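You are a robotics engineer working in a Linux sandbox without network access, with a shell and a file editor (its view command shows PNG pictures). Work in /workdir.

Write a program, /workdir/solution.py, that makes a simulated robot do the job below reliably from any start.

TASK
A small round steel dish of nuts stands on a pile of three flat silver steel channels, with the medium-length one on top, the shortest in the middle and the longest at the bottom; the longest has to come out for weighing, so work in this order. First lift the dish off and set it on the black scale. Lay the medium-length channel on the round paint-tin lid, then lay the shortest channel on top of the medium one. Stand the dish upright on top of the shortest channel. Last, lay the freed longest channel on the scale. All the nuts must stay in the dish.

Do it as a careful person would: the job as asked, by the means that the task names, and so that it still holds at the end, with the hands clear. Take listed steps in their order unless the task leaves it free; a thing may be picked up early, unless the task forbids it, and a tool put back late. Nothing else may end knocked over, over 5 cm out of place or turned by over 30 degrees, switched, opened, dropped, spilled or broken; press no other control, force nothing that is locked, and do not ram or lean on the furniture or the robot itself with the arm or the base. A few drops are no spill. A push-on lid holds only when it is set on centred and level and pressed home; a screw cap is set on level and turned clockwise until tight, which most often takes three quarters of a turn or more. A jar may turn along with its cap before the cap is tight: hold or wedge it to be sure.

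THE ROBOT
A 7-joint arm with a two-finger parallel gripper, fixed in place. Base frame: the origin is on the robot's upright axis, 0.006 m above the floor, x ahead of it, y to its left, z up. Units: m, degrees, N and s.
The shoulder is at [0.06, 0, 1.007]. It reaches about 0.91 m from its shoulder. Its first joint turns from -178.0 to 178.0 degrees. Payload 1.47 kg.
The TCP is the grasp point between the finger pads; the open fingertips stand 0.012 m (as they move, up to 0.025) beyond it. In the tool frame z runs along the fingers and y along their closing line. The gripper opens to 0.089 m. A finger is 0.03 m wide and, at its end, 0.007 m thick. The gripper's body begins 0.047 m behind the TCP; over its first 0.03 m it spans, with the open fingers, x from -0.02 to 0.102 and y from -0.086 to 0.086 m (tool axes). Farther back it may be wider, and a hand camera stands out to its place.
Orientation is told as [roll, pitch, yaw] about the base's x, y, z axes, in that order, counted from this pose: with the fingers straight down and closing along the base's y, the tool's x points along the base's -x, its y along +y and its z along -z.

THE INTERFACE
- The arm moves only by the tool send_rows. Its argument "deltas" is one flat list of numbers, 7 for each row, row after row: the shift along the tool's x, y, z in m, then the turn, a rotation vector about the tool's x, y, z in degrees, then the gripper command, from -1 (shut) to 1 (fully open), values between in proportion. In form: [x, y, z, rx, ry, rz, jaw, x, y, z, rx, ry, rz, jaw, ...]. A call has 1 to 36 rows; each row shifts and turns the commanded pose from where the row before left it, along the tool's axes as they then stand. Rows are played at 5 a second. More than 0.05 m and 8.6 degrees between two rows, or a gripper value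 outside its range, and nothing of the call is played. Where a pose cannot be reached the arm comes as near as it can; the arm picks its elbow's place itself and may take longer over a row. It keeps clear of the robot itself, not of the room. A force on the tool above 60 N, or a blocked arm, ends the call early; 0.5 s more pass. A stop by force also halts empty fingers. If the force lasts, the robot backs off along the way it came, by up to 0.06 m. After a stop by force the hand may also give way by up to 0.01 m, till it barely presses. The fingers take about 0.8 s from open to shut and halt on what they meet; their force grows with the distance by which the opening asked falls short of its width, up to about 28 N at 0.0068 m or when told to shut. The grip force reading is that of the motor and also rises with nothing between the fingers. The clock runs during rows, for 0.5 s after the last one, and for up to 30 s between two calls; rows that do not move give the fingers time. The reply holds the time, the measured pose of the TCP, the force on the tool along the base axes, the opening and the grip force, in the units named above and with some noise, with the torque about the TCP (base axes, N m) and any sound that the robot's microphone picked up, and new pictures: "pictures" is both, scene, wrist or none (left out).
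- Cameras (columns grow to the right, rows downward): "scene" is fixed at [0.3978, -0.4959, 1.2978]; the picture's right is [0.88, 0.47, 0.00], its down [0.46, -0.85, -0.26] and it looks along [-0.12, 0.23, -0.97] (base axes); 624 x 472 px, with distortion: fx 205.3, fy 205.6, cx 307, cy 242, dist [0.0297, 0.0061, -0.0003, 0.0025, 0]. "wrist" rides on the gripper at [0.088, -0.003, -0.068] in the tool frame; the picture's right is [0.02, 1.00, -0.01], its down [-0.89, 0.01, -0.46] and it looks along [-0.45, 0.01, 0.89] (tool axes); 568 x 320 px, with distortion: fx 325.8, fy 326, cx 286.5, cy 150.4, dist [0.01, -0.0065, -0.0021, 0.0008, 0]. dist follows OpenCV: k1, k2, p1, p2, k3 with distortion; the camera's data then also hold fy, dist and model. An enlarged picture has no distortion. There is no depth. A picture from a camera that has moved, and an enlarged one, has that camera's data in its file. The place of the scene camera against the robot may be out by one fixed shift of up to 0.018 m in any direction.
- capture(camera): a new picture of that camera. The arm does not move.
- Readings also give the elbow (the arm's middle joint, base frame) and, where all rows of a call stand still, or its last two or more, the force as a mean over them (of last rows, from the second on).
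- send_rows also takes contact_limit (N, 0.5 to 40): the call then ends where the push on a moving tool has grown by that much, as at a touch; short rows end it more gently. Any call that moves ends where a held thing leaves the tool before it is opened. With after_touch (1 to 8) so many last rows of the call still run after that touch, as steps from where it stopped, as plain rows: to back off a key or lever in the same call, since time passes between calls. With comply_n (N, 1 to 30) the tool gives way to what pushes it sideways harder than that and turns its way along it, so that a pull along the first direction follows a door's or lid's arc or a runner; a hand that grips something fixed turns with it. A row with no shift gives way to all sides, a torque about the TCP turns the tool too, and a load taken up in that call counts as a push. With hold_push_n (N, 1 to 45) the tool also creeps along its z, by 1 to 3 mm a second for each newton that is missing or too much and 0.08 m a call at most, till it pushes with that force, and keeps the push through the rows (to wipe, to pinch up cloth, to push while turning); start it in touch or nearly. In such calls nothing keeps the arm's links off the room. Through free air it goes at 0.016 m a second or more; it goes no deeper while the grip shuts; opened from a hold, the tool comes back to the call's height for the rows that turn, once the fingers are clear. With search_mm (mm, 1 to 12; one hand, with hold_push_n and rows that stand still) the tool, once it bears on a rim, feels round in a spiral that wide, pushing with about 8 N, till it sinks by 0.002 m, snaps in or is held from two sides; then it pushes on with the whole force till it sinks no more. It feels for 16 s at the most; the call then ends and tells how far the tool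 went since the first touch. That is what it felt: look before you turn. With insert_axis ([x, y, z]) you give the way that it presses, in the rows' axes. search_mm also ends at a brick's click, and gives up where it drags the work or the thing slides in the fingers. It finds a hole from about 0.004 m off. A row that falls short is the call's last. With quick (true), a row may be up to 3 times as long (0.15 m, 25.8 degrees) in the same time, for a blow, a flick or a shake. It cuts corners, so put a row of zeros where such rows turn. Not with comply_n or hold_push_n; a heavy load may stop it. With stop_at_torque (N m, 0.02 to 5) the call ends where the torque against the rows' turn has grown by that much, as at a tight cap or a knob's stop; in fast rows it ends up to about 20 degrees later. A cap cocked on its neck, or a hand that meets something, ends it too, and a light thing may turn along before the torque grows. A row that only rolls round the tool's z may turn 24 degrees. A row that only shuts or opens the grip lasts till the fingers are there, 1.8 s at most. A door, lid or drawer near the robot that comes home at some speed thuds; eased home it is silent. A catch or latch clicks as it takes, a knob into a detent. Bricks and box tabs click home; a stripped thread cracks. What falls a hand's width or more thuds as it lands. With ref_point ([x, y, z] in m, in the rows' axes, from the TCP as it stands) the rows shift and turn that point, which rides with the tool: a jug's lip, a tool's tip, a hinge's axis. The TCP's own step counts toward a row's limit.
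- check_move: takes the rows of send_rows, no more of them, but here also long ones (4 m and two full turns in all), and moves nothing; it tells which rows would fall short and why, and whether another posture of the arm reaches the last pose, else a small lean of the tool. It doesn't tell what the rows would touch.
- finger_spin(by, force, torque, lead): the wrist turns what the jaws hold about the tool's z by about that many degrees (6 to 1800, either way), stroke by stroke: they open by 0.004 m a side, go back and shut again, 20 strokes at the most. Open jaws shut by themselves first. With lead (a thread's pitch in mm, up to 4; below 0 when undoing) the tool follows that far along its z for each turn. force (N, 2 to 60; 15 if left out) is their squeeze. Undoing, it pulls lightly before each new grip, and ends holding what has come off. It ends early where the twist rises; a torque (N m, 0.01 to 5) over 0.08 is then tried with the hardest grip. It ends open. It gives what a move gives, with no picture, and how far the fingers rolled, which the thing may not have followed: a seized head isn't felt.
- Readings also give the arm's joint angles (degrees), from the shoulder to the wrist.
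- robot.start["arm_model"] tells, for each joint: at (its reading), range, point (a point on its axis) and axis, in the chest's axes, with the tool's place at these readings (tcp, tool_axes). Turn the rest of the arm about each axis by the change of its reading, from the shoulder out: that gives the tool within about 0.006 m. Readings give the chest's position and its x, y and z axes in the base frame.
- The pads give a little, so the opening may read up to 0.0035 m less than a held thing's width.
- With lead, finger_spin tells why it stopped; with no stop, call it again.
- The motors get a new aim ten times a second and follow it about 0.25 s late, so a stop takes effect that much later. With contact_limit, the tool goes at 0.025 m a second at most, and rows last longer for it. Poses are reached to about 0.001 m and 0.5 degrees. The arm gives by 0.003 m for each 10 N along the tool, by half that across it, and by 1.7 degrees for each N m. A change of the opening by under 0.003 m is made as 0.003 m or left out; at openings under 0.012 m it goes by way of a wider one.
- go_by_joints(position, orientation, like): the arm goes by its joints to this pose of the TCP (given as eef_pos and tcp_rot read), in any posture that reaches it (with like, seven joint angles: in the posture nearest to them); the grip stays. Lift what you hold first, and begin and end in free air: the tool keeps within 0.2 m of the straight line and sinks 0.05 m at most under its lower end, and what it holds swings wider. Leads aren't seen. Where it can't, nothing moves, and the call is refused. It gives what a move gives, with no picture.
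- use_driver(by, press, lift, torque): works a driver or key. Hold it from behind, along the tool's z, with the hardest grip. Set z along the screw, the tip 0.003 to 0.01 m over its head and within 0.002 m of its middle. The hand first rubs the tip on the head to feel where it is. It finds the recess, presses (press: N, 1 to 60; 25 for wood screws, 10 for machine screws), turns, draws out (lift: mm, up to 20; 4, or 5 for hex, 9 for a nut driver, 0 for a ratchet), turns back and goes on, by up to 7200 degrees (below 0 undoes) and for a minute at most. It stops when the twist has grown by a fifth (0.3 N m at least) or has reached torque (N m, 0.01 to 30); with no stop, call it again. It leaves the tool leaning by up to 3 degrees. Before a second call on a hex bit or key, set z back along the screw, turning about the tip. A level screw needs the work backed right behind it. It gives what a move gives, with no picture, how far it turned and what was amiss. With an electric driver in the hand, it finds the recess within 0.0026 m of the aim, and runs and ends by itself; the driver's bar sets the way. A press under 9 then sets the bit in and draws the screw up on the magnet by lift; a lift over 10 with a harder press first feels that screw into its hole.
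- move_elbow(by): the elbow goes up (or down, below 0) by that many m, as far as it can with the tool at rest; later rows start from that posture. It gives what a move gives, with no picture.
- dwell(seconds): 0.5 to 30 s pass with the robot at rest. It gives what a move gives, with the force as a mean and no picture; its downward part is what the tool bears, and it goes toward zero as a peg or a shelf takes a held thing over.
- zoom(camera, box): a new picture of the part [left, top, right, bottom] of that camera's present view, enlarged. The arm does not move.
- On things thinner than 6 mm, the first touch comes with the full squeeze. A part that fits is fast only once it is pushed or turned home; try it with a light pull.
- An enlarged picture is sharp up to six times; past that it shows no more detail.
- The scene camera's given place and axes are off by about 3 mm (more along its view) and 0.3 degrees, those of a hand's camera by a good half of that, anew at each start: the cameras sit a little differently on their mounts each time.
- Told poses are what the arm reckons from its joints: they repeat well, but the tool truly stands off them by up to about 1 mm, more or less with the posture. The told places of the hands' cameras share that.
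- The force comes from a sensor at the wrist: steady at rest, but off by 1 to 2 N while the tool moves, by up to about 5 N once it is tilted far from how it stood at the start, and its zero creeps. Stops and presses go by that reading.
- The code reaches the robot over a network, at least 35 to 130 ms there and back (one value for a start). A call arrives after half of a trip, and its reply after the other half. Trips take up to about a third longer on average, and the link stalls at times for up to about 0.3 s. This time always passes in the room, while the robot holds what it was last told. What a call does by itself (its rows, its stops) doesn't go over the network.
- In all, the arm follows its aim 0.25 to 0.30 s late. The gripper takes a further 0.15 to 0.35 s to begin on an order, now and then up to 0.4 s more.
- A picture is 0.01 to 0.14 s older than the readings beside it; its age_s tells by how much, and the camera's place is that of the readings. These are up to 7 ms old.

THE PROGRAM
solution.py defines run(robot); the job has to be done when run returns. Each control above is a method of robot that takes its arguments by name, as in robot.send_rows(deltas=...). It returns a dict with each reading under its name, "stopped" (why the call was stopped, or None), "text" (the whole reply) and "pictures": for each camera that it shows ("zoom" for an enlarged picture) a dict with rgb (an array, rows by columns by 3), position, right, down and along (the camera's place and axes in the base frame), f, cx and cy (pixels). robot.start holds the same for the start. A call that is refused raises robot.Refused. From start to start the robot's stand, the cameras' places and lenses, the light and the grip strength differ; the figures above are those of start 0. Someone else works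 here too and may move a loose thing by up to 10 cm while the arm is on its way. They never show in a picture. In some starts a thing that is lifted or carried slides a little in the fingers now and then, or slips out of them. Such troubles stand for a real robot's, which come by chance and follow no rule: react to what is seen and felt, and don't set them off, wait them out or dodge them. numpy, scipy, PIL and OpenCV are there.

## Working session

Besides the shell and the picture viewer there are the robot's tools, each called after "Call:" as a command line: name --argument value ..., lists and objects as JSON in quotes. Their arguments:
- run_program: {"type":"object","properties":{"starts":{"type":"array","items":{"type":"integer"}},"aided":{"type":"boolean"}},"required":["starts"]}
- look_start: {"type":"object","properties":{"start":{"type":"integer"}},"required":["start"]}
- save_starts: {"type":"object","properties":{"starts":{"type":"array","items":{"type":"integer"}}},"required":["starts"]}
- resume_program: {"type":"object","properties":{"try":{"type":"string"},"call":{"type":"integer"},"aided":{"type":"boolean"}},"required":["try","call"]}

Start 0 reads:
t: 0.0
eef_pos: [0.1408, -0.3641, 1.0523]
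tcp_rot: [0.0, 0.0, 0.1]
wrist_force: [0.0, 0.0, 0.0]
wrist_torque: [0.0, 0.0, 0.0]
opening: 0.0888
grip_force: 0.0
joint angles: [-77.8, -20.6, 0.2, 123.5, 0.1, 77.1, 102.4]
elbow: [0.0489, 0.0531, 1.3]
chest position: [-0.0, 0.0001, 1.0071]
chest axes: [[1.0, 0.0004, 0.0], [-0.0004, 1.0, 0.0], [0.0, 0.0, 1.0]]
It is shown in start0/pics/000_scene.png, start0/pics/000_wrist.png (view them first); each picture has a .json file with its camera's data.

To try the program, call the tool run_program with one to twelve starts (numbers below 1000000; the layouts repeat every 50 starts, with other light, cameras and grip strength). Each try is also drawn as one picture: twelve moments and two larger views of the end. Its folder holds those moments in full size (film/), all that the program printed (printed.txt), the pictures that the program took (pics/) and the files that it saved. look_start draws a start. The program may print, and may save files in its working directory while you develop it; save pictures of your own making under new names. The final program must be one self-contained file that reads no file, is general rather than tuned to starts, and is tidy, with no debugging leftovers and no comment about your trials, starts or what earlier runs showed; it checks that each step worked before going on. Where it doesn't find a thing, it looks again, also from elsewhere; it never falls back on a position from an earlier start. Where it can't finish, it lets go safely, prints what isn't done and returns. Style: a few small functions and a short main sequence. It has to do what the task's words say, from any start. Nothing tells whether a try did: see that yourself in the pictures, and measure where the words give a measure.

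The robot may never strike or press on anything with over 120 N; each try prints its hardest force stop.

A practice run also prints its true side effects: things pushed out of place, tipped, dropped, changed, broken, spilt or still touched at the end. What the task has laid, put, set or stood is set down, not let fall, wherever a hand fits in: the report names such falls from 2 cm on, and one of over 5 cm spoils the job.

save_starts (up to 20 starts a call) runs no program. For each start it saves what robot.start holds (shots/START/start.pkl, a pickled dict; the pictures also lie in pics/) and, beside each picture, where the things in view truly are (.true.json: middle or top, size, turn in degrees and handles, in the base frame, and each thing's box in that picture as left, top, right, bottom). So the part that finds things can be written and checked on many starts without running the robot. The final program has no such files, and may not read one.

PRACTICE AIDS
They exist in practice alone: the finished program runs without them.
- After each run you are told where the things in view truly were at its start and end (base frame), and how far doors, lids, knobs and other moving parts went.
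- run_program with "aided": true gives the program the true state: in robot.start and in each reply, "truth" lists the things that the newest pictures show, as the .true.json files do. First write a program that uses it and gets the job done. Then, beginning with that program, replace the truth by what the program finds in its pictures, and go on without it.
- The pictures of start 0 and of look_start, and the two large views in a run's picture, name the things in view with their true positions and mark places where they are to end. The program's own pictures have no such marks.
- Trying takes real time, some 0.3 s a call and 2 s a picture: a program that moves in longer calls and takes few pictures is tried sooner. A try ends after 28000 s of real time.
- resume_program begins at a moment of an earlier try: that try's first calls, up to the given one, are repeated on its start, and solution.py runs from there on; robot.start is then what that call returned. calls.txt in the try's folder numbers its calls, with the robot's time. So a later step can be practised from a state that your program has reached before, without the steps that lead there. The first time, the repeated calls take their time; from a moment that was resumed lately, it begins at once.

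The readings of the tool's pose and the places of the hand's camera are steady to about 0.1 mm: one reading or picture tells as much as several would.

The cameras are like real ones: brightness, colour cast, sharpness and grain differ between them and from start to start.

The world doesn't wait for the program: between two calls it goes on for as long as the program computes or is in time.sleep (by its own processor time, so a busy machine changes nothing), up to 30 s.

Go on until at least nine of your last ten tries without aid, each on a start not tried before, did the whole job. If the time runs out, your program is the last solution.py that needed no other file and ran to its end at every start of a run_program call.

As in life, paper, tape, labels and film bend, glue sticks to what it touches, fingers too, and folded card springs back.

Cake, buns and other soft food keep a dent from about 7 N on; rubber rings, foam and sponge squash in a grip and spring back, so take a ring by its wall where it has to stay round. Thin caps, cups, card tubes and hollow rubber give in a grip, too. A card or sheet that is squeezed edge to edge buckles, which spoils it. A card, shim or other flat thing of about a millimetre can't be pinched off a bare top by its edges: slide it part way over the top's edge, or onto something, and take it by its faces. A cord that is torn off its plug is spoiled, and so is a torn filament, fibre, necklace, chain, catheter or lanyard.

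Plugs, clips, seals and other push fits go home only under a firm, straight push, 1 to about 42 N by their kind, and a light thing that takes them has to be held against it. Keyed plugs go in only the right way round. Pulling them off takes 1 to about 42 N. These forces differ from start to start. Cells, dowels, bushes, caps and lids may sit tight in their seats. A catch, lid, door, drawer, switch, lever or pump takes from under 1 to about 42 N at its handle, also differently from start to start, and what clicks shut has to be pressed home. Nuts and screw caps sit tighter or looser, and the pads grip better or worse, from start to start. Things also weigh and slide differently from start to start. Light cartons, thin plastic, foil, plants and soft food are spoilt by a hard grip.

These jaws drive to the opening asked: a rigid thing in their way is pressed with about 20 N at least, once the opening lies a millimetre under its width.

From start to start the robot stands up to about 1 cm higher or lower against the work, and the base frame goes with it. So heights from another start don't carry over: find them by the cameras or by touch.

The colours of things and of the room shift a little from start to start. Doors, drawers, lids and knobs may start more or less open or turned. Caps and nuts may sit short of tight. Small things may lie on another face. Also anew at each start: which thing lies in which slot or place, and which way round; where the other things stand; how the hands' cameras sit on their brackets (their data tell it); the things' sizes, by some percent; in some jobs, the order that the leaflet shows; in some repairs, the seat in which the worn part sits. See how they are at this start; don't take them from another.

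```bash
cd /workdir; ls -laR . | head -50; cat start0/pics/*.json; nproc; python3 -c "import cv2, scipy, numpy; print(cv2.__version__, scipy.__version__, numpy.__version__)"; pip list 2>/dev/null
```

```text
.:
total 16
drwxr-xr-x  4 agent agent 4096 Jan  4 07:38 .
drwxr-xr-x 22 root  root  4096 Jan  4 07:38 ..
drwxr-xr-x  2 agent agent 4096 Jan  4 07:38 pics
drwxr-xr-x  3 agent agent 4096 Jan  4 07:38 start0

./pics:
total 8
drwxr-xr-x 2 agent agent 4096 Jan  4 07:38 .
drwxr-xr-x 4 agent agent 4096 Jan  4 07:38 ..

./start0:
total 12
drwxr-xr-x 3 agent agent 4096 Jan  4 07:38 .
drwxr-xr-x 4 agent agent 4096 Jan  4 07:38 ..
drwxr-xr-x 2 agent agent 4096 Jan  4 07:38 pics

./start0/pics:
total 680
drwxr-xr-x 2 agent agent   4096 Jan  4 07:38 .
drwxr-xr-x 3 agent agent   4096 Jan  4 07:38 ..
-rw-r--r-- 1 agent agent    275 Jan  1  1970 000_scene.json
-rw-r--r-- 1 agent agent 403312 Jan  1  1970 000_scene.png
-rw-r--r-- 1 agent agent    275 Jan  1  1970 000_wrist.json
-rw-r--r-- 1 agent agent 273798 Jan  1  1970 000_wrist.png
{"position": [0.3978, -0.4959, 1.2978], "right": [0.8808, 0.4734, 0.0], "down": [0.4573, -0.8509, -0.2586], "along": [-0.1224, 0.2278, -0.966], "f": 205.3, "cx": 307.0, "cy": 242.0, "fy": 205.6, "dist": [0.0297, 0.0061, -0.0003, 0.0025, 0], "model": "radial", "age_s": 0.044}{"position": [0.0524, -0.3687, 1.1196], "right": [-0.0189, 0.9998, 0.0071], "down": [0.8901, 0.0136, 0.4555], "along": [0.4553, 0.015, -0.8902], "f": 325.8, "cx": 286.5, "cy": 150.4, "fy": 326.0, "dist": [0.01, -0.0065, -0.0021, 0.0008, 0], "model": "radial", "age_s": 0.024}2
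4.12.0 1.16.1 2.3.5
```

View /workdir/start0/pics/000_scene.png

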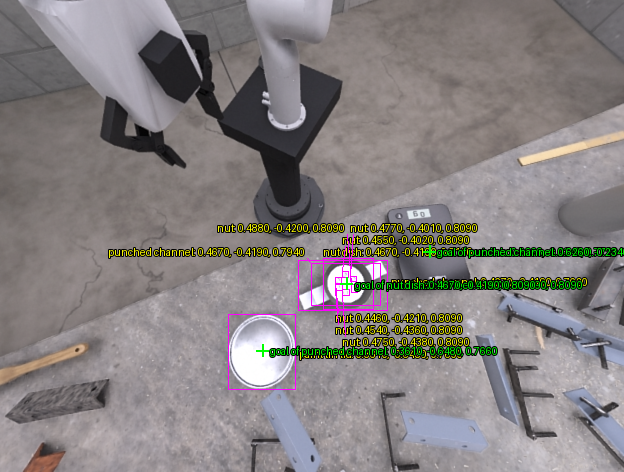

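View /workdir/start0/pics/000_wrist.png

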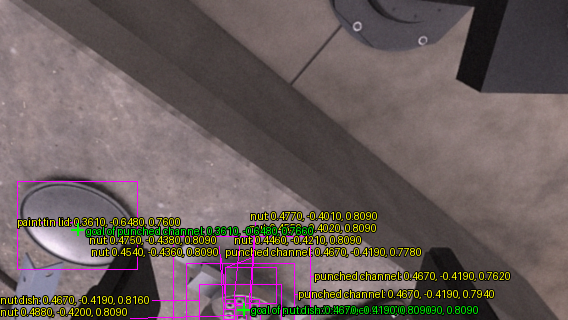

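Call:
save_starts --starts '[0,1,2,3,4,5,6,7,8,9,10,11,12,13,14,15,16,17,18,19]'

```text
shots/0: start.pkl, pics/000_scene.true.json, pics/000_wrist.true.json
shots/1: start.pkl, pics/000_scene.true.json, pics/000_wrist.true.json
shots/2: start.pkl, pics/000_scene.true.json, pics/000_wrist.true.json
shots/3: start.pkl, pics/000_scene.true.json, pics/000_wrist.true.json
shots/4: start.pkl, pics/000_scene.true.json, pics/000_wrist.true.json
shots/5: start.pkl, pics/000_scene.true.json, pics/000_wrist.true.json
shots/6: start.pkl, pics/000_scene.true.json, pics/000_wrist.true.json
shots/7: start.pkl, pics/000_scene.true.json, pics/000_wrist.true.json
shots/8: start.pkl, pics/000_scene.true.json, pics/000_wrist.true.json
shots/9: start.pkl, pics/000_scene.true.json, pics/000_wrist.true.json
shots/10: start.pkl, pics/000_scene.true.json, pics/000_wrist.true.json
shots/11: start.pkl, pics/000_scene.true.json, pics/000_wrist.true.json
shots/12: start.pkl, pics/000_scene.true.json, pics/000_wrist.true.json
shots/13: start.pkl, pics/000_scene.true.json, pics/000_wrist.true.json
shots/14: start.pkl, pics/000_scene.true.json, pics/000_wrist.true.json
shots/15: start.pkl, pics/000_scene.true.json, pics/000_wrist.true.json
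shots/16: start.pkl, pics/000_scene.true.json, pics/000_wrist.true.json
shots/17: start.pkl, pics/000_scene.true.json, pics/000_wrist.true.json
shots/18: start.pkl, pics/000_scene.true.json, pics/000_wrist.true.json
shots/19: start.pkl, pics/000_scene.true.json, pics/000_wrist.true.json
```

```bash
cd /workdir; ls -R shots/0; cat shots/0/pics/000_scene.true.json; echo; python3 -c "
import pickle
d=pickle.load(open('shots/0/start.pkl','rb'))
for k,v in d.items():
    if k=='pictures':
        for c,p in v.items(): print(c,{a:(b.shape if a=='rgb' else b) for a,b in p.items()})
    else: print(k,v)
"
```

```text
shots/0:
pics
start.pkl

shots/0/pics:
000_scene.json
000_scene.png
000_scene.true.json
000_wrist.json
000_wrist.png
000_wrist.true.json
{"time_s": 0.0, "things": [{"name": "nut dish", "centre": [0.467, -0.419, 0.816], "size": [0.112, 0.109, 0.029], "yaw": -129.0, "tilt": 0, "foot_top_z": [0.802, 0.831], "box": [323, 258, 373, 309]}, {"name": "parts scale pan", "top": [0.626, -0.234, 0.772], "size": [0.146, 0.14], "yaw": -145.0}, {"name": "punched channel", "centre": [0.467, -0.419, 0.794], "size": [0.167, 0.037, 0.016], "yaw": -129.0, "tilt": 0, "foot_top_z": [0.786, 0.802], "box": [311, 263, 380, 305]}, {"name": "paint tin lid", "centre": [0.361, -0.648, 0.76], "size": [0.159, 0.159, 0.006], "yaw": 173.0, "tilt": 2, "foot_top_z": [0.753, 0.767], "box": [228, 314, 295, 389]}, {"name": "punched channel", "centre": [0.467, -0.419, 0.778], "size": [0.094, 0.037, 0.016], "yaw": -129.0, "tilt": 0, "foot_top_z": [0.77, 0.786]}, {"name": "punched channel", "centre": [0.467, -0.419, 0.762], "size": [0.233, 0.037, 0.016], "yaw": -129.0, "tilt": 0, "foot_top_z": [0.754, 0.77], "box": [298, 260, 387, 310]}, {"name": "nut", "centre": [0.446, -0.421, 0.809], "size": [0.013, 0.015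, 0.006], "yaw": -144.0, "tilt": 0, "foot_top_z": [0.806, 0.812], "box": [335, 277, 341, 283]}, {"name": "nut", "centre": [0.455, -0.402, 0.809], "size": [0.013, 0.015, 0.006], "yaw": -167.0, "tilt": 0, "foot_top_z": [0.806, 0.812], "box": [342, 271, 348, 277]}, {"name": "nut", "centre": [0.454, -0.436, 0.809], "size": [0.013, 0.015, 0.006], "yaw": 101.0, "tilt": 0, "foot_top_z": [0.806, 0.812], "box": [335, 284, 342, 290]}, {"name": "nut", "centre": [0.477, -0.401, 0.809], "size": [0.013, 0.015, 0.006], "yaw": 170.0, "tilt": 0, "foot_top_z": [0.806, 0.812], "box": [350, 276, 356, 281]}, {"name": "nut", "centre": [0.475, -0.438, 0.809], "size": [0.013, 0.015, 0.006], "yaw": 124.0, "tilt": 0, "foot_top_z": [0.806, 0.812], "box": [342, 289, 349, 295]}, {"name": "nut", "centre": [0.488, -0.42, 0.809], "size": [0.013, 0.015, 0.006], "yaw": 147.0, "tilt": 0, "foot_top_z": [0.806, 0.812], "box": [351, 284, 357, 292]}]}
stopped None
text t: 0.0
eef_pos: [0.1408, -0.3641, 1.0523]
tcp_rot: [0.0, 0.0, 0.1]
wrist_force: [0.0, 0.0, 0.0]
wrist_torque: [0.0, 0.0, 0.0]
opening: 0.0888
grip_force: 0.0
joint angles: [-77.8, -20.6, 0.2, 123.5, 0.1, 77.1, 102.4]
elbow: [0.0489, 0.0531, 1.3]
chest position: [-0.0, 0.0001, 1.0071]
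chest axes: [[1.0, 0.0004, 0.0], [-0.0004, 1.0, 0.0], [0.0, 0.0, 1.0]]
t 0.0
eef_pos [0.1408, -0.3641, 1.0523]
tcp_rot [0.0, 0.0, 0.1]
wrist_force [0.0, 0.0, 0.0]
wrist_torque [0.0, 0.0, 0.0]
opening 0.0888
grip_force 0.0
joint angles [-77.8, -20.6, 0.2, 123.5, 0.1, 77.1, 102.4]
elbow [0.0489, 0.0531, 1.3]
chest position [-0.0, 0.0001, 1.0071]
chest axes [[1.0, 0.0004, 0.0], [-0.0004, 1.0, 0.0], [0.0, 0.0, 1.0]]
scene {'position': array([ 0.3978, -0.4959,  1.2978]), 'right': array([0.8808, 0.4734, 0.    ]), 'down': array([ 0.4573, -0.8509, -0.2586]), 'along': array([-0.1224,  0.2278, -0.966 ]), 'f': 205.3, 'cx': 307.0, 'cy': 242.0, 'fy': 205.6, 'dist': array([ 0.0297,  0.0061, -0.0003,  0.0025,  0.    ]), 'model': 'radial', 'age_s': 0.044, 'rgb': (472, 624, 3)}
wrist {'position': array([ 0.0524, -0.3687,  1.1196]), 'right': array([-0.0189,  0.9998,  0.0071]), 'down': array([0.8901, 0.0136, 0.4555]), 'along': array([ 0.4553,  0.015 , -0.8902]), 'f': 325.8, 'cx': 286.5, 'cy': 150.4, 'fy': 326.0, 'dist': array([ 0.01  , -0.0065, -0.0021,  0.0008,  0.    ]), 'model': 'radial', 'age_s': 0.024, 'rgb': (320, 568, 3)}
arm_model {'at': [-77.78, -20.62, 0.22, 123.48, 0.09, 77.14, 102.37], 'range': [[-175.0, 175.0], [-116.0, 118.0], [-175.0, 175.0], [-3.0, 181.0], [-175.0, 175.0], [-95.0, 178.0], [-175.0, 175.0]], 'point': [[0.06, 0.0, 0.0], [0.06, 0.0, 0.0], [0.0382, 0.1009, 0.2742], [0.0488, 0.0529, 0.2927], [0.1243, -0.29, 0.2921], [0.1243, -0.29, 0.2921], [0.1407, -0.3643, 0.1951]], 'axis': [[0.0, 0.0, 1.0], [0.9773, 0.2117, 0.0], [-0.0746, 0.3443, 0.9359], [0.9766, 0.2152, -0.0014], [0.2096, -0.9521, -0.2225], [0.9766, 0.2149, 0.0001], [0.0001, 0.0, -1.0]], 'slides': [False, False, False, False, False, False, False], 'tcp': [0.1407, -0.3643, 0.0453], 'tool_axes': [[-1.0, -0.0007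, -0.0001], [-0.0007, 1.0, 0.0], [0.0001, 0.0, -1.0]]}
```

```bash
cd /workdir; cat > show.py <<'E'
import json,pickle,sys,numpy as np
for s in range(int(sys.argv[1]),int(sys.argv[2])):
    d=pickle.load(open(f'shots/{s}/start.pkl','rb'))
    t=json.load(open(f'shots/{s}/pics/000_scene.true.json'))['things']
    p=d['pictures']['scene']
    print(s,'eef',d['eef_pos'],d['tcp_rot'],'cam',p['position'],p['along'],p['f'],p['rgb'].shape, d['chest position'])
    for x in t:
        if x['name']!='nut': print('    ',x['name'],x.get('centre',x.get('top')),x['size'],x['yaw'],x.get('tilt'),x.get('foot_top_z'))
    print('     nuts',sum(x['name']=='nut' for x in t))
E
python3 show.py 0 20
python3 -c "
import pickle,numpy as np
from PIL import Image
for k in range(0,18,6):
    ims=[pickle.load(open(f'shots/{s}/start.pkl','rb'))['pictures']['scene']['rgb'] for s in range(k,k+6)]
    Image.fromarray(np.vstack([np.hstack(ims[:3]),np.hstack(ims[3:])])).save(f'm{k}.png')
"
```

```text
0 eef [0.1408, -0.3641, 1.0523] [0.0, 0.0, 0.1] cam [ 0.3978 -0.4959  1.2978] [-0.1224  0.2278 -0.966 ] 205.3 (472, 624, 3) [-0.0, 0.0001, 1.0071]
     nut dish [0.467, -0.419, 0.816] [0.112, 0.109, 0.029] -129.0 0 [0.802, 0.831]
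     parts scale pan [0.626, -0.234, 0.772] [0.146, 0.14] -145.0 None None
     punched channel [0.467, -0.419, 0.794] [0.167, 0.037, 0.016] -129.0 0 [0.786, 0.802]
     paint tin lid [0.361, -0.648, 0.76] [0.159, 0.159, 0.006] 173.0 2 [0.753, 0.767]
     punched channel [0.467, -0.419, 0.778] [0.094, 0.037, 0.016] -129.0 0 [0.77, 0.786]
     punched channel [0.467, -0.419, 0.762] [0.233, 0.037, 0.016] -129.0 0 [0.754, 0.77]
     nuts 6
1 eef [-0.0411, -0.3935, 1.0532] [0.0, 0.0, 0.0] cam [ 0.3951 -0.4951  1.4599] [-0.2691  0.2716 -0.924 ] 268.2 (472, 624, 3) [0.0002, 0.0, 1.0072]
     nut dish [0.42, -0.536, 0.818] [0.112, 0.109, 0.029] -139.0 0 [0.803, 0.832]
     parts scale pan [0.631, -0.379, 0.773] [0.146, 0.14] -145.0 None None
     punched channel [0.42, -0.536, 0.795] [0.167, 0.037, 0.016] -139.0 0 [0.787, 0.803]
     paint tin lid [0.212, -0.635, 0.758] [0.159, 0.159, 0.006] -134.0 0 [0.755, 0.761]
     punched channel [0.42, -0.536, 0.779] [0.094, 0.037, 0.016] -139.0 0 [0.771, 0.787]
     punched channel [0.42, -0.536, 0.763] [0.233, 0.037, 0.016] -139.0 0 [0.755, 0.771]
     nuts 0
2 eef [0.4005, -0.353, 1.0397] [0.0, 0.0, 0.0] cam [ 0.0521 -0.6438  1.4579] [ 0.1168  0.3396 -0.9333] 255.2 (472, 624, 3) [0.0, 0.0001, 1.0068]
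     nut dish [0.449, -0.536, 0.816] [0.112, 0.109, 0.029] -138.0 0 [0.801, 0.83]
     parts scale pan [0.644, -0.373, 0.771] [0.146, 0.14] -129.0 None None
     punched channel [0.449, -0.536, 0.793] [0.167, 0.037, 0.016] -138.0 0 [0.785, 0.801]
     paint tin lid [0.243, -0.721, 0.759] [0.159, 0.159, 0.006] -116.0 2 [0.752, 0.766]
     punched channel [0.449, -0.536, 0.777] [0.094, 0.037, 0.016] -138.0 0 [0.769, 0.785]
     punched channel [0.449, -0.536, 0.761] [0.233, 0.037, 0.016] -138.0 0 [0.753, 0.769]Traceback (most recent call last):
  File "/workdir/show.py", line 8, in <module>
    if x['name']!='nut': print('    ',x['name'],x.get('centre',x.get('top')),x['size'],x['yaw'],x.get('tilt'),x.get('foot_top_z'))
                                                                             ~^^^^^^^^
KeyError: 'size'
```

View /workdir/m0.png

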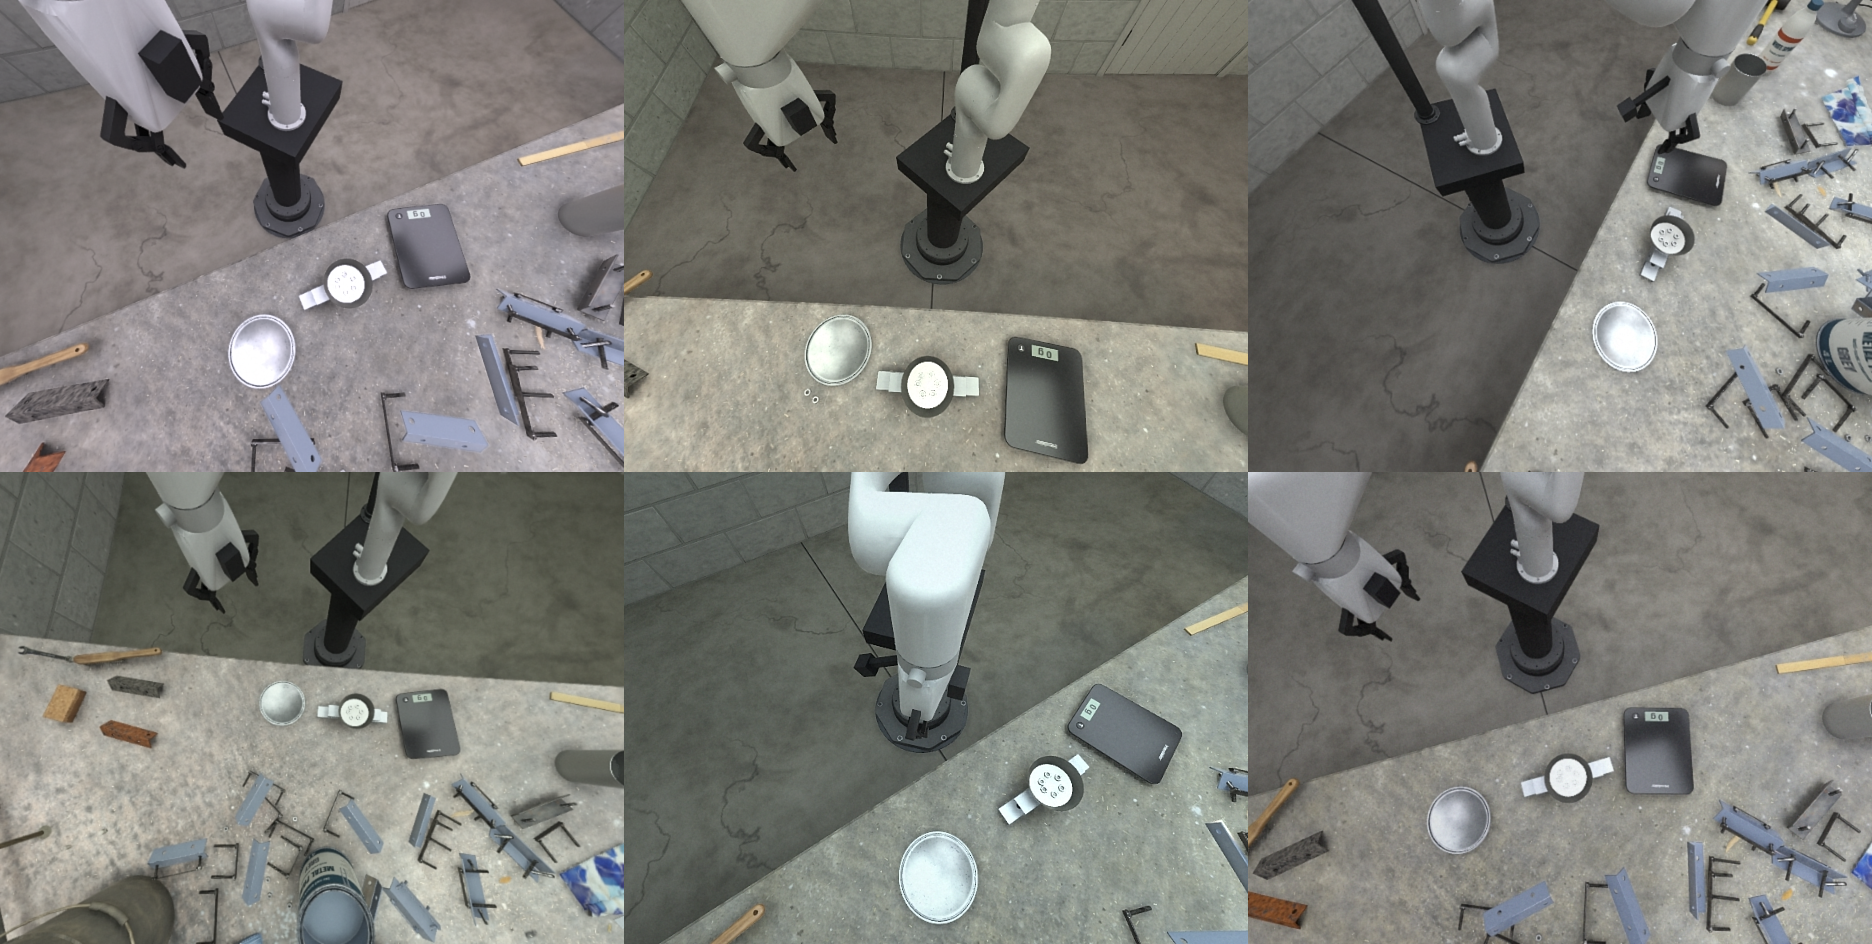

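```bash
cd /workdir; cat > show.py <<'E'
import json,pickle,sys,numpy as np
for s in range(int(sys.argv[1]),int(sys.argv[2])):
    d=pickle.load(open(f'shots/{s}/start.pkl','rb'))
    t=json.load(open(f'shots/{s}/pics/000_scene.true.json'))['things']
    p=d['pictures']['scene']; w=d['pictures']['wrist']
    print(s,'eef',d['eef_pos'],d['tcp_rot'],'cam',p['position'],p['along'],p['f'],p['rgb'].shape, 'wrist',w['f'],w['rgb'].shape,np.round(w['position']-d['eef_pos'],3),w['along'])
    for x in t:
        if x['name']!='nut' and not (x['name']=='punched channel' and x['size'][0]<0.2): print('    ',x['name'],x.get('centre',x.get('top')),x.get('size'),x.get('yaw'),x.get('tilt'),x.get('foot_top_z'))
E
python3 show.py 0 20
```

```text
0 eef [0.1408, -0.3641, 1.0523] [0.0, 0.0, 0.1] cam [ 0.3978 -0.4959  1.2978] [-0.1224  0.2278 -0.966 ] 205.3 (472, 624, 3) wrist 325.8 (320, 568, 3) [-0.088 -0.005  0.067] [ 0.4553  0.015  -0.8902]
     nut dish [0.467, -0.419, 0.816] [0.112, 0.109, 0.029] -129.0 0 [0.802, 0.831]
     parts scale pan [0.626, -0.234, 0.772] [0.146, 0.14] -145.0 None None
     paint tin lid [0.361, -0.648, 0.76] [0.159, 0.159, 0.006] 173.0 2 [0.753, 0.767]
     punched channel [0.467, -0.419, 0.762] [0.233, 0.037, 0.016] -129.0 0 [0.754, 0.77]
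1 eef [-0.0411, -0.3935, 1.0532] [0.0, 0.0, 0.0] cam [ 0.3951 -0.4951  1.4599] [-0.2691  0.2716 -0.924 ] 268.2 (472, 624, 3) wrist 282.0 (320, 568, 3) [-0.086  0.     0.066] [ 0.5082 -0.0511 -0.8597]
     nut dish [0.42, -0.536, 0.818] [0.112, 0.109, 0.029] -139.0 0 [0.803, 0.832]
     parts scale pan [0.631, -0.379, 0.773] [0.146, 0.14] -145.0 None None
     paint tin lid [0.212, -0.635, 0.758] [0.159, 0.159, 0.006] -134.0 0 [0.755, 0.761]
     punched channel [0.42, -0.536, 0.763] [0.233, 0.037, 0.016] -139.0 0 [0.755, 0.771]
2 eef [0.4005, -0.353, 1.0397] [0.0, 0.0, 0.0] cam [ 0.0521 -0.6438  1.4579] [ 0.1168  0.3396 -0.9333] 255.2 (472, 624, 3) wrist 282.2 (320, 568, 3) [-0.083 -0.001  0.064] [ 0.5143 -0.0229 -0.8574]
     nut dish [0.449, -0.536, 0.816] [0.112, 0.109, 0.029] -138.0 0 [0.801, 0.83]
     parts scale pan [0.644, -0.373, 0.771] [0.146, 0.14] -129.0 None None
     paint tin lid [0.243, -0.721, 0.759] [0.159, 0.159, 0.006] -116.0 2 [0.752, 0.766]
     punched channel [0.449, -0.536, 0.761] [0.233, 0.037, 0.016] -138.0 0 [0.753, 0.769]
     parts scale tare button [0.529, -0.349, 0.772] None None None None
     parts scale [0.63, -0.361, 0.762] [0.17, 0.22, 0.018] -129.0 0 [0.753, 0.771]
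3 eef [0.036, -0.5227, 1.0529] [0.0, 0.0, 0.0] cam [ 0.3981 -0.6482  1.4651] [-0.1054  0.1003 -0.9894] 206.7 (472, 624, 3) wrist 318.8 (320, 568, 3) [-0.091  0.004  0.067] [ 0.4851  0.0253 -0.8741]
     nut dish [0.411, -0.451, 0.824] [0.112, 0.109, 0.029] -138.0 0 [0.809, 0.838]
     parts scale pan [0.614, -0.306, 0.779] [0.146, 0.14] -127.0 None None
     paint tin lid [0.218, -0.596, 0.767] [0.159, 0.159, 0.006] -100.0 2 [0.761, 0.773]
     punched channel [0.411, -0.451, 0.769] [0.233, 0.037, 0.016] -138.0 0 [0.761, 0.777]
4 eef [0.1566, -0.4312, 1.0101] [0.0, 0.0, 0.0] cam [ 0.2178 -0.6426  1.4579] [-0.1228  0.4092 -0.9042] 305.5 (472, 624, 3) wrist 290.8 (320, 568, 3) [-0.085 -0.006  0.068] [ 0.4717 -0.0632 -0.8795]
     nut dish [0.435, -0.441, 0.815] [0.112, 0.109, 0.029] -131.0 0 [0.801, 0.83]
     parts scale pan [0.613, -0.255, 0.771] [0.146, 0.14] -111.0 None None
     paint tin lid [0.253, -0.674, 0.759] [0.159, 0.159, 0.006] -157.0 2 [0.752, 0.765]
     punched channel [0.435, -0.441, 0.761] [0.233, 0.037, 0.016] -131.0 0 [0.753, 0.769]
     parts scale tare button [0.496, -0.268, 0.772] None None None None
5 eef [-0.0101, -0.3952, 1.0005] [0.0, 0.0, -0.1] cam [ 0.3985 -0.4972  1.4735] [-0.0831  0.156  -0.9843] 271.5 (472, 624, 3) wrist 310.1 (320, 568, 3) [-0.093 -0.005  0.07 ] [ 0.5329 -0.0495 -0.8447]
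     nut dish [0.434, -0.515, 0.832] [0.112, 0.109, 0.029] -136.0 0 [0.818, 0.847]
     parts scale pan [0.614, -0.362, 0.788] [0.146, 0.14] -153.0 None None
     paint tin lid [0.246, -0.733, 0.776] [0.159, 0.159, 0.006] -81.0 2 [0.769, 0.783]
     punched channel [0.434, -0.515, 0.778] [0.233, 0.037, 0.016] -136.0 0 [0.77, 0.786]
6 eef [0.1281, -0.4487, 1.0739] [0.0, 0.0, 0.1] cam [ 0.3974 -0.6417  1.3128] [-0.1451  0.4604 -0.8758] 257.4 (472, 624, 3) wrist 315.2 (320, 568, 3) [-0.087 -0.002  0.067] [ 0.5583 -0.0407 -0.8286]
     nut dish [0.439, -0.437, 0.83] [0.112, 0.109, 0.029] -137.0 0 [0.815, 0.844]
     parts scale pan [0.649, -0.272, 0.785] [0.146, 0.14] -122.0 None None
     paint tin lid [0.205, -0.625, 0.772] [0.159, 0.159, 0.006] -113.0 2 [0.766, 0.778]
     punched channel [0.439, -0.437, 0.775] [0.233, 0.037, 0.016] -137.0 0 [0.767, 0.783]
7 eef [0.4441, -0.0305, 1.0842] [0.0, 0.0, 0.0] cam [ 0.0522 -0.6401  1.4743] [ 0.1239  0.5522 -0.8245] 242.2 (472, 624, 3) wrist 312.8 (320, 568, 3) [-0.084 -0.007  0.063] [ 0.529  -0.0485 -0.8473]
     nut dish [0.409, -0.443, 0.83] [0.112, 0.109, 0.029] -135.0 0 [0.816, 0.845]
     parts scale pan [0.609, -0.267, 0.786] [0.146, 0.14] -122.0 None None
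     paint tin lid [0.202, -0.573, 0.771] [0.159, 0.159, 0.006] -109.0 0 [0.768, 0.774]
     punched channel [0.409, -0.443, 0.776] [0.233, 0.037, 0.016] -135.0 0 [0.768, 0.784]
     parts scale tare button [0.491, -0.259, 0.787] None None None None
     parts scale [0.594, -0.258, 0.777] [0.17, 0.22, 0.018] -122.0 0 [0.768, 0.786]
8 eef [-0.0121, -0.4383, 0.9978] [0.0, 0.0, 0.1] cam [ 0.2161 -0.6461  1.3005] [-0.2172  0.2189 -0.9512] 210.3 (472, 624, 3) wrist 307.5 (320, 568, 3) [-0.085 -0.004  0.063] [ 0.4531 -0.0485 -0.8901]
     nut dish [0.432, -0.54, 0.819] [0.112, 0.109, 0.029] -142.0 0 [0.804, 0.833]
     parts scale pan [0.631, -0.393, 0.774] [0.146, 0.14] -139.0 None None
     paint tin lid [0.228, -0.74, 0.763] [0.159, 0.159, 0.006] -159.0 2 [0.755, 0.77]
     punched channel [0.432, -0.54, 0.764] [0.233, 0.037, 0.016] -142.0 0 [0.756, 0.772]
9 eef [0.4547, -0.0857, 1.063] [-0.1, 0.0, -0.1] cam [ 0.3978 -0.4939  1.4624] [-0.1198  0.3417 -0.9321] 288.2 (472, 624, 3) wrist 309.7 (320, 568, 3) [-0.093  0.001  0.068] [ 0.4788 -0.0458 -0.8767]
     nut dish [0.438, -0.505, 0.82] [0.112, 0.109, 0.029] -139.0 0 [0.806, 0.835]
     parts scale pan [0.636, -0.355, 0.776] [0.146, 0.14] -121.0 None None
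     paint tin lid [0.286, -0.675, 0.764] [0.159, 0.159, 0.006] -166.0 2 [0.757, 0.771]
     punched channel [0.438, -0.505, 0.766] [0.233, 0.037, 0.016] -139.0 0 [0.758, 0.774]
     parts scale tare button [0.519, -0.348, 0.777] None None None None
     parts scale [0.621, -0.346, 0.767] [0.17, 0.22, 0.018] -121.0 0 [0.758, 0.776]
10 eef [0.4175, -0.2878, 0.9822] [0.0, 0.0, 0.0] cam [ 0.0575 -0.4939  1.2974] [ 0.4199  0.3349 -0.8435] 230.5 (472, 624, 3) wrist 295.3 (320, 568, 3) [-0.087 -0.007  0.07 ] [ 0.5749  0.0149 -0.8181]
     nut dish [0.414, -0.526, 0.814] [0.112, 0.109, 0.029] -141.0 0 [0.799, 0.828]
     parts scale pan [0.628, -0.374, 0.769] [0.146, 0.14] -130.0 None None
     paint tin lid [0.261, -0.714, 0.757] [0.159, 0.159, 0.006] -143.0 2 [0.75, 0.765]
     punched channel [0.414, -0.526, 0.759] [0.233, 0.037, 0.016] -141.0 0 [0.751, 0.767]
     parts scale tare button [0.513, -0.349, 0.77] None None None None
     parts scale [0.614, -0.363, 0.76] [0.17, 0.22, 0.018] -130.0 0 [0.751, 0.769]
11 eef [0.114, -0.3526, 1.0301] [0.0, 0.0, 0.0] cam [ 0.3994 -0.6426  1.4692] [-0.031   0.4095 -0.9118] 306.3 (472, 624, 3) wrist 284.6 (320, 568, 3) [-0.093  0.003  0.067] [ 0.5211  0.0071 -0.8535]
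     nut dish [0.492, -0.467, 0.827] [0.112, 0.109, 0.029] -129.0 0 [0.812, 0.841]
     parts scale pan [0.677, -0.29, 0.782] [0.146, 0.14] -114.0 None None
     paint tin lid [0.318, -0.717, 0.77] [0.159, 0.159, 0.006] -174.0 2 [0.763, 0.777]
     punched channel [0.492, -0.467, 0.772] [0.233, 0.037, 0.016] -129.0 0 [0.764, 0.78]
12 eef [0.4523, -0.2846, 1.0234] [-0.1, -0.1, 0.0] cam [ 0.4012 -0.6422  1.3007] [ 0.0668  0.4372 -0.8969] 221.4 (472, 624, 3) wrist 272.0 (320, 568, 3) [-0.084  0.002  0.065] [ 5.198e-01  1.000e-04 -8.544e-01]
     nut dish [0.479, -0.475, 0.818] [0.112, 0.109, 0.029] -138.0 0 [0.803, 0.832]
     parts scale pan [0.676, -0.33, 0.773] [0.146, 0.14] -133.0 None None
     paint tin lid [0.268, -0.582, 0.759] [0.159, 0.159, 0.006] -114.0 0 [0.755, 0.762]
     punched channel [0.479, -0.475, 0.763] [0.233, 0.037, 0.016] -138.0 0 [0.755, 0.771]
     parts scale tare button [0.562, -0.299, 0.774] None None None None
     parts scale [0.663, -0.318, 0.764] [0.17, 0.22, 0.018] -133.0 0 [0.755, 0.773]
13 eef [0.3663, -0.0283, 1.0849] [0.0, 0.0, 0.0] cam [ 0.2197 -0.6392  1.313 ] [-0.0165  0.6005 -0.7995] 265.9 (472, 624, 3) wrist 260.7 (320, 568, 3) [-0.092  0.001  0.066] [ 0.5241  0.0462 -0.8505]
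     nut dish [0.459, -0.497, 0.828] [0.112, 0.109, 0.029] -134.0 0 [0.814, 0.843]
     parts scale pan [0.658, -0.334, 0.784] [0.146, 0.14] -134.0 None None
     paint tin lid [0.229, -0.693, 0.771] [0.159, 0.159, 0.006] -79.0 1 [0.765, 0.777]
     punched channel [0.459, -0.497, 0.774] [0.233, 0.037, 0.016] -134.0 0 [0.766, 0.782]
     parts scale tare button [0.545, -0.3, 0.785] None None None None
14 eef [0.2439, -0.2682, 1.0753] [0.0, -0.1, 0.1] cam [ 0.4002 -0.6407  1.4663] [ 0.0078  0.5187 -0.8549] 251.2 (472, 624, 3) wrist 296.7 (320, 568, 3) [-0.092  0.001  0.068] [ 0.5632  0.0681 -0.8234]
     nut dish [0.484, -0.456, 0.823] [0.112, 0.109, 0.029] -136.0 0 [0.808, 0.837]
     parts scale pan [0.673, -0.291, 0.778] [0.146, 0.14] -123.0 None None
     paint tin lid [0.303, -0.656, 0.767] [0.159, 0.159, 0.006] -119.0 2 [0.759, 0.774]
     punched channel [0.484, -0.455, 0.768] [0.233, 0.037, 0.016] -136.0 0 [0.76, 0.776]
     parts scale tare button [0.556, -0.28, 0.779] None None None None
15 eef [0.4306, -0.3155, 1.0599] [0.0, 0.0, -0.1] cam [ 0.2256 -0.6428  1.3045] [ 0.3095  0.3999 -0.8627] 241.1 (472, 624, 3) wrist 341.0 (320, 568, 3) [-0.092 -0.     0.069] [ 0.487  -0.0144 -0.8734]
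     nut dish [0.462, -0.425, 0.821] [0.112, 0.109, 0.029] -130.0 0 [0.806, 0.836]
     parts scale pan [0.625, -0.237, 0.776] [0.146, 0.14] -114.0 None None
     paint tin lid [0.315, -0.64, 0.765] [0.159, 0.159, 0.006] 174.0 2 [0.757, 0.773]
     punched channel [0.462, -0.425, 0.766] [0.233, 0.037, 0.016] -130.0 0 [0.758, 0.774]
     parts scale tare button [0.507, -0.246, 0.778] None None None None
     parts scale [0.608, -0.23, 0.767] [0.17, 0.22, 0.018] -114.0 0 [0.758, 0.776]
16 eef [0.3977, -0.2526, 1.0464] [0.0, 0.0, 0.0] cam [ 0.2224 -0.6421  1.4709] [ 0.131   0.4343 -0.8912] 327.7 (472, 624, 3) wrist 324.0 (320, 568, 3) [-0.091 -0.004  0.065] [ 0.5011  0.0307 -0.8648]
     nut dish [0.451, -0.417, 0.828] [0.112, 0.109, 0.029] -133.0 0 [0.813, 0.842]
     parts scale pan [0.646, -0.235, 0.783] [0.146, 0.14] -123.0 None None
     paint tin lid [0.341, -0.628, 0.771] [0.159, 0.159, 0.006] -106.0 2 [0.765, 0.778]
     punched channel [0.451, -0.417, 0.773] [0.233, 0.037, 0.016] -133.0 0 [0.765, 0.781]
     parts scale tare button [0.529, -0.224, 0.784] None None None None
     parts scale [0.631, -0.225, 0.774] [0.17, 0.22, 0.018] -123.0 0 [0.765, 0.783]
17 eef [0.2929, -0.3055, 1.076] [0.0, 0.0, 0.0] cam [ 0.4013 -0.6409  1.3124] [ 0.0699  0.5069 -0.8592] 227.5 (472, 624, 3) wrist 282.9 (320, 568, 3) [-0.086 -0.007  0.065] [ 0.4801 -0.021  -0.8769]
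     nut dish [0.472, -0.435, 0.829] [0.112, 0.109, 0.029] -134.0 0 [0.814, 0.843]
     parts scale pan [0.664, -0.282, 0.784] [0.146, 0.14] -141.0 None None
     paint tin lid [0.277, -0.666, 0.772] [0.159, 0.159, 0.006] -175.0 2 [0.766, 0.779]
     punched channel [0.472, -0.435, 0.774] [0.233, 0.037, 0.016] -134.0 0 [0.766, 0.782]
     parts scale tare button [0.556, -0.235, 0.785] None None None None
18 eef [0.2042, -0.367, 1.0655] [0.1, 0.0, 0.0] cam [ 0.4008 -0.4924  1.4637] [ 0.0434  0.4261 -0.9036] 217.2 (472, 624, 3) wrist 277.7 (320, 568, 3) [-0.093  0.     0.067] [ 0.5723 -0.0381 -0.8192]
     nut dish [0.517, -0.471, 0.821] [0.112, 0.109, 0.029] -133.0 0 [0.806, 0.836]
     parts scale pan [0.69, -0.301, 0.776] [0.146, 0.14] -114.0 None None
     paint tin lid [0.411, -0.673, 0.764] [0.159, 0.159, 0.006] -119.0 2 [0.757, 0.771]
     punched channel [0.517, -0.471, 0.766] [0.233, 0.037, 0.016] -133.0 0 [0.758, 0.774]
19 eef [0.2124, -0.2877, 1.0281] [0.0, -0.1, 0.1] cam [ 0.0532 -0.6409  1.2975] [ 0.1818  0.5051 -0.8437] 268.2 (472, 624, 3) wrist 276.1 (320, 568, 3) [-0.087 -0.006  0.065] [ 5.048e-01 -5.000e-04 -8.633e-01]
     nut dish [0.409, -0.525, 0.814] [0.112, 0.109, 0.029] -142.0 0 [0.799, 0.828]
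     parts scale pan [0.6, -0.386, 0.769] [0.146, 0.14] -150.0 None None
     paint tin lid [0.203, -0.733, 0.757] [0.159, 0.159, 0.006] -87.0 2 [0.75, 0.765]
     punched channel [0.409, -0.525, 0.759] [0.233, 0.037, 0.016] -142.0 0 [0.751, 0.767]
     parts scale tare button [0.5, -0.324, 0.77] None None None None
```

View /workdir/m6.png

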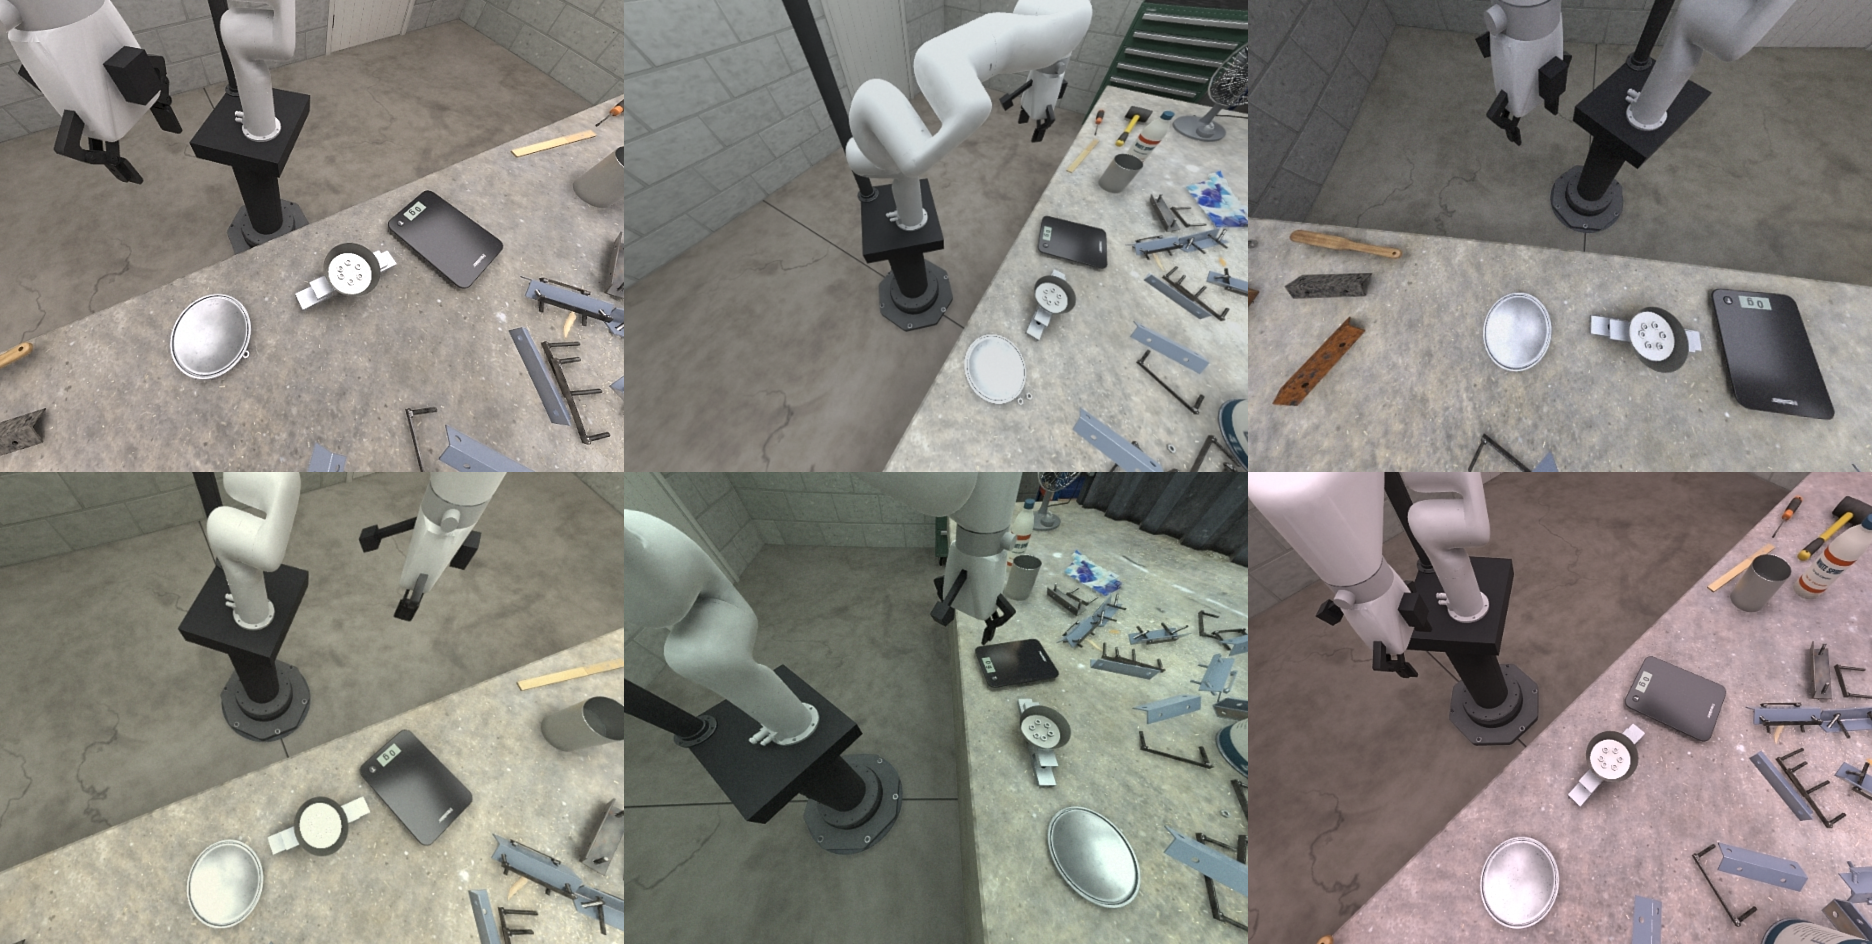

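```bash
cd /workdir; cat > base.py <<'E'
import pickle
import numpy as np
import cv2
from scipy.spatial.transform import Rotation as Rot

DOWN = np.diag([-1.0, 1.0, -1.0])

def tool_axes(rpy):
    return Rot.from_euler("xyz", rpy, degrees=True).as_matrix() @ DOWN

class Arm:
    def __init__(self, robot):
        self.robot = robot
        self.jaw = 1.0
        self.read(robot.start)
    def read(self, r):
        self.last = r
        self.p = np.array(r["eef_pos"], float)
        self.R = tool_axes(r["tcp_rot"])
        return r
    def rows(self, p, R, step=0.04, turn=8.0):
        rv = Rot.from_matrix(self.R.T @ R).as_rotvec()
        n = int(max(1, np.ceil(np.linalg.norm(p - self.p) / step), np.ceil(np.degrees(np.linalg.norm(rv)) / turn)))
        out = []
        for i in range(n):
            Ri = self.R @ Rot.from_rotvec(rv * i / n).as_matrix()
            out.append([*(Ri.T @ (p - self.p) / n), *np.degrees(rv / n), self.jaw])
        return out
    def go(self, p, R=None, step=0.04, turn=8.0, **kw):
        R = self.R if R is None else R
        rows = self.rows(np.array(p, float), R, step, turn)
        for i in range(0, len(rows), 36):
            r = self.read(self.robot.send_rows(deltas=[float(v) for row in rows[i:i+36] for v in row], **kw))
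            if r["stopped"]: break
        return r
E
cat base.py > solution.py; cat >> solution.py <<'E'

def run(robot):
    a = Arm(robot)
    T = {t['name']: t for t in robot.start['truth']}
    d = np.array(T['nut dish']['centre'])
    b = T['nut dish']['box']; c = [(b[0]+b[2])/2, (b[1]+b[3])/2]
    r = robot.zoom(camera='scene', box=[int(c[0]-52), int(c[1]-39), int(c[0]+52), int(c[1]+39)])
    print(r['text'], {k:(v.shape if k=='rgb' else v) for k,v in r['pictures']['zoom'].items()}, list(r.keys()))
    r = robot.zoom(camera='scene', box=[int(c[0]-130), int(c[1]-100), int(c[0]+140), int(c[1]+120)])
    print(r['text'], {k:(v.shape if k=='rgb' else v) for k,v in r['pictures']['zoom'].items()})
    yaw = T['nut dish']['yaw'] + 180
    for y, h, back in ((yaw, 0.2, 0.06), (yaw, 0.08, 0.05), (yaw,0.06,0.16), (yaw+90, 0.08, 0.03), (yaw+90, 0.05, 0.12)):
        R = tool_axes([0, 0, y])
        goal = d + [0, 0, h] + R[:,0]*back
        r = a.go(goal, R, pictures='both')
        print(goal, y, r['text'])
    r = robot.zoom(camera='wrist', box=[150,0,420,150])
    print(r['text'], {k:(v.shape if k=='rgb' else v) for k,v in r['pictures']['zoom'].items()})
E
```

```text
(no output)
```

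Call:
run_program --starts '[0]' --aided true

```text
start 0: the program crashed; ended at 0 s after 0 calls; force stops 0; side effects: none; picture: runs/002_start0/film.png
truly, at the start (base frame, m): nut dish middle [0.467, -0.419, 0.816], turned -129.0 degrees; parts scale pan top [0.626, -0.234, 0.772], turned -145.0 degrees; punched channel middle [0.467, -0.419, 0.794], turned -129.0 degrees; paint tin lid middle [0.361, -0.648, 0.76], turned 173.0 degrees; punched channel middle [0.467, -0.419, 0.778], turned -129.0 degrees; punched channel middle [0.467, -0.419, 0.762], turned -129.0 degrees; nut middle [0.446, -0.421, 0.809], turned -144.0 degrees; nut middle [0.455, -0.402, 0.809], turned -167.0 degrees; nut middle [0.454, -0.436, 0.809], turned 101.0 degrees; nut middle [0.477, -0.401, 0.809], turned 170.0 degrees; nut middle [0.475, -0.438, 0.809], turned 124.0 degrees; nut middle [0.488, -0.42, 0.809], turned 147.0 degrees
truly, at the end (base frame, m): nut dish middle [0.467, -0.419, 0.816], turned -129.0 degrees; parts scale pan top [0.626, -0.234, 0.772], turned -145.0 degrees; punched channel middle [0.467, -0.419, 0.794], turned -129.0 degrees; paint tin lid middle [0.361, -0.648, 0.76], turned 173.0 degrees; punched channel middle [0.467, -0.419, 0.778], turned -129.0 degrees; punched channel middle [0.467, -0.419, 0.762], turned -129.0 degrees; nut middle [0.446, -0.421, 0.809], turned -144.0 degrees; nut middle [0.455, -0.402, 0.809], turned -167.0 degrees; nut middle [0.454, -0.436, 0.809], turned 101.0 degrees; nut middle [0.477, -0.401, 0.809], turned 170.0 degrees; nut middle [0.475, -0.438, 0.809], turned 124.0 degrees; nut middle [0.488, -0.42, 0.809], turned 147.0 degrees
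Traceback (most recent call last):
  File "solution.py", line 41, in run
    b = T['nut dish']['box']; c = [(b[0]+b[2])/2, (b[1]+b[3])/2]
        ~~~~~~~~~~~~~^^^^^^^
KeyError: 'box'
```

```bash
cd /workdir; sed -i "s/    b = T\['nut dish'\]\['box'\].*/    print(robot.start['truth']); c=[348,283]/" solution.py
```

```text
(no output)
```

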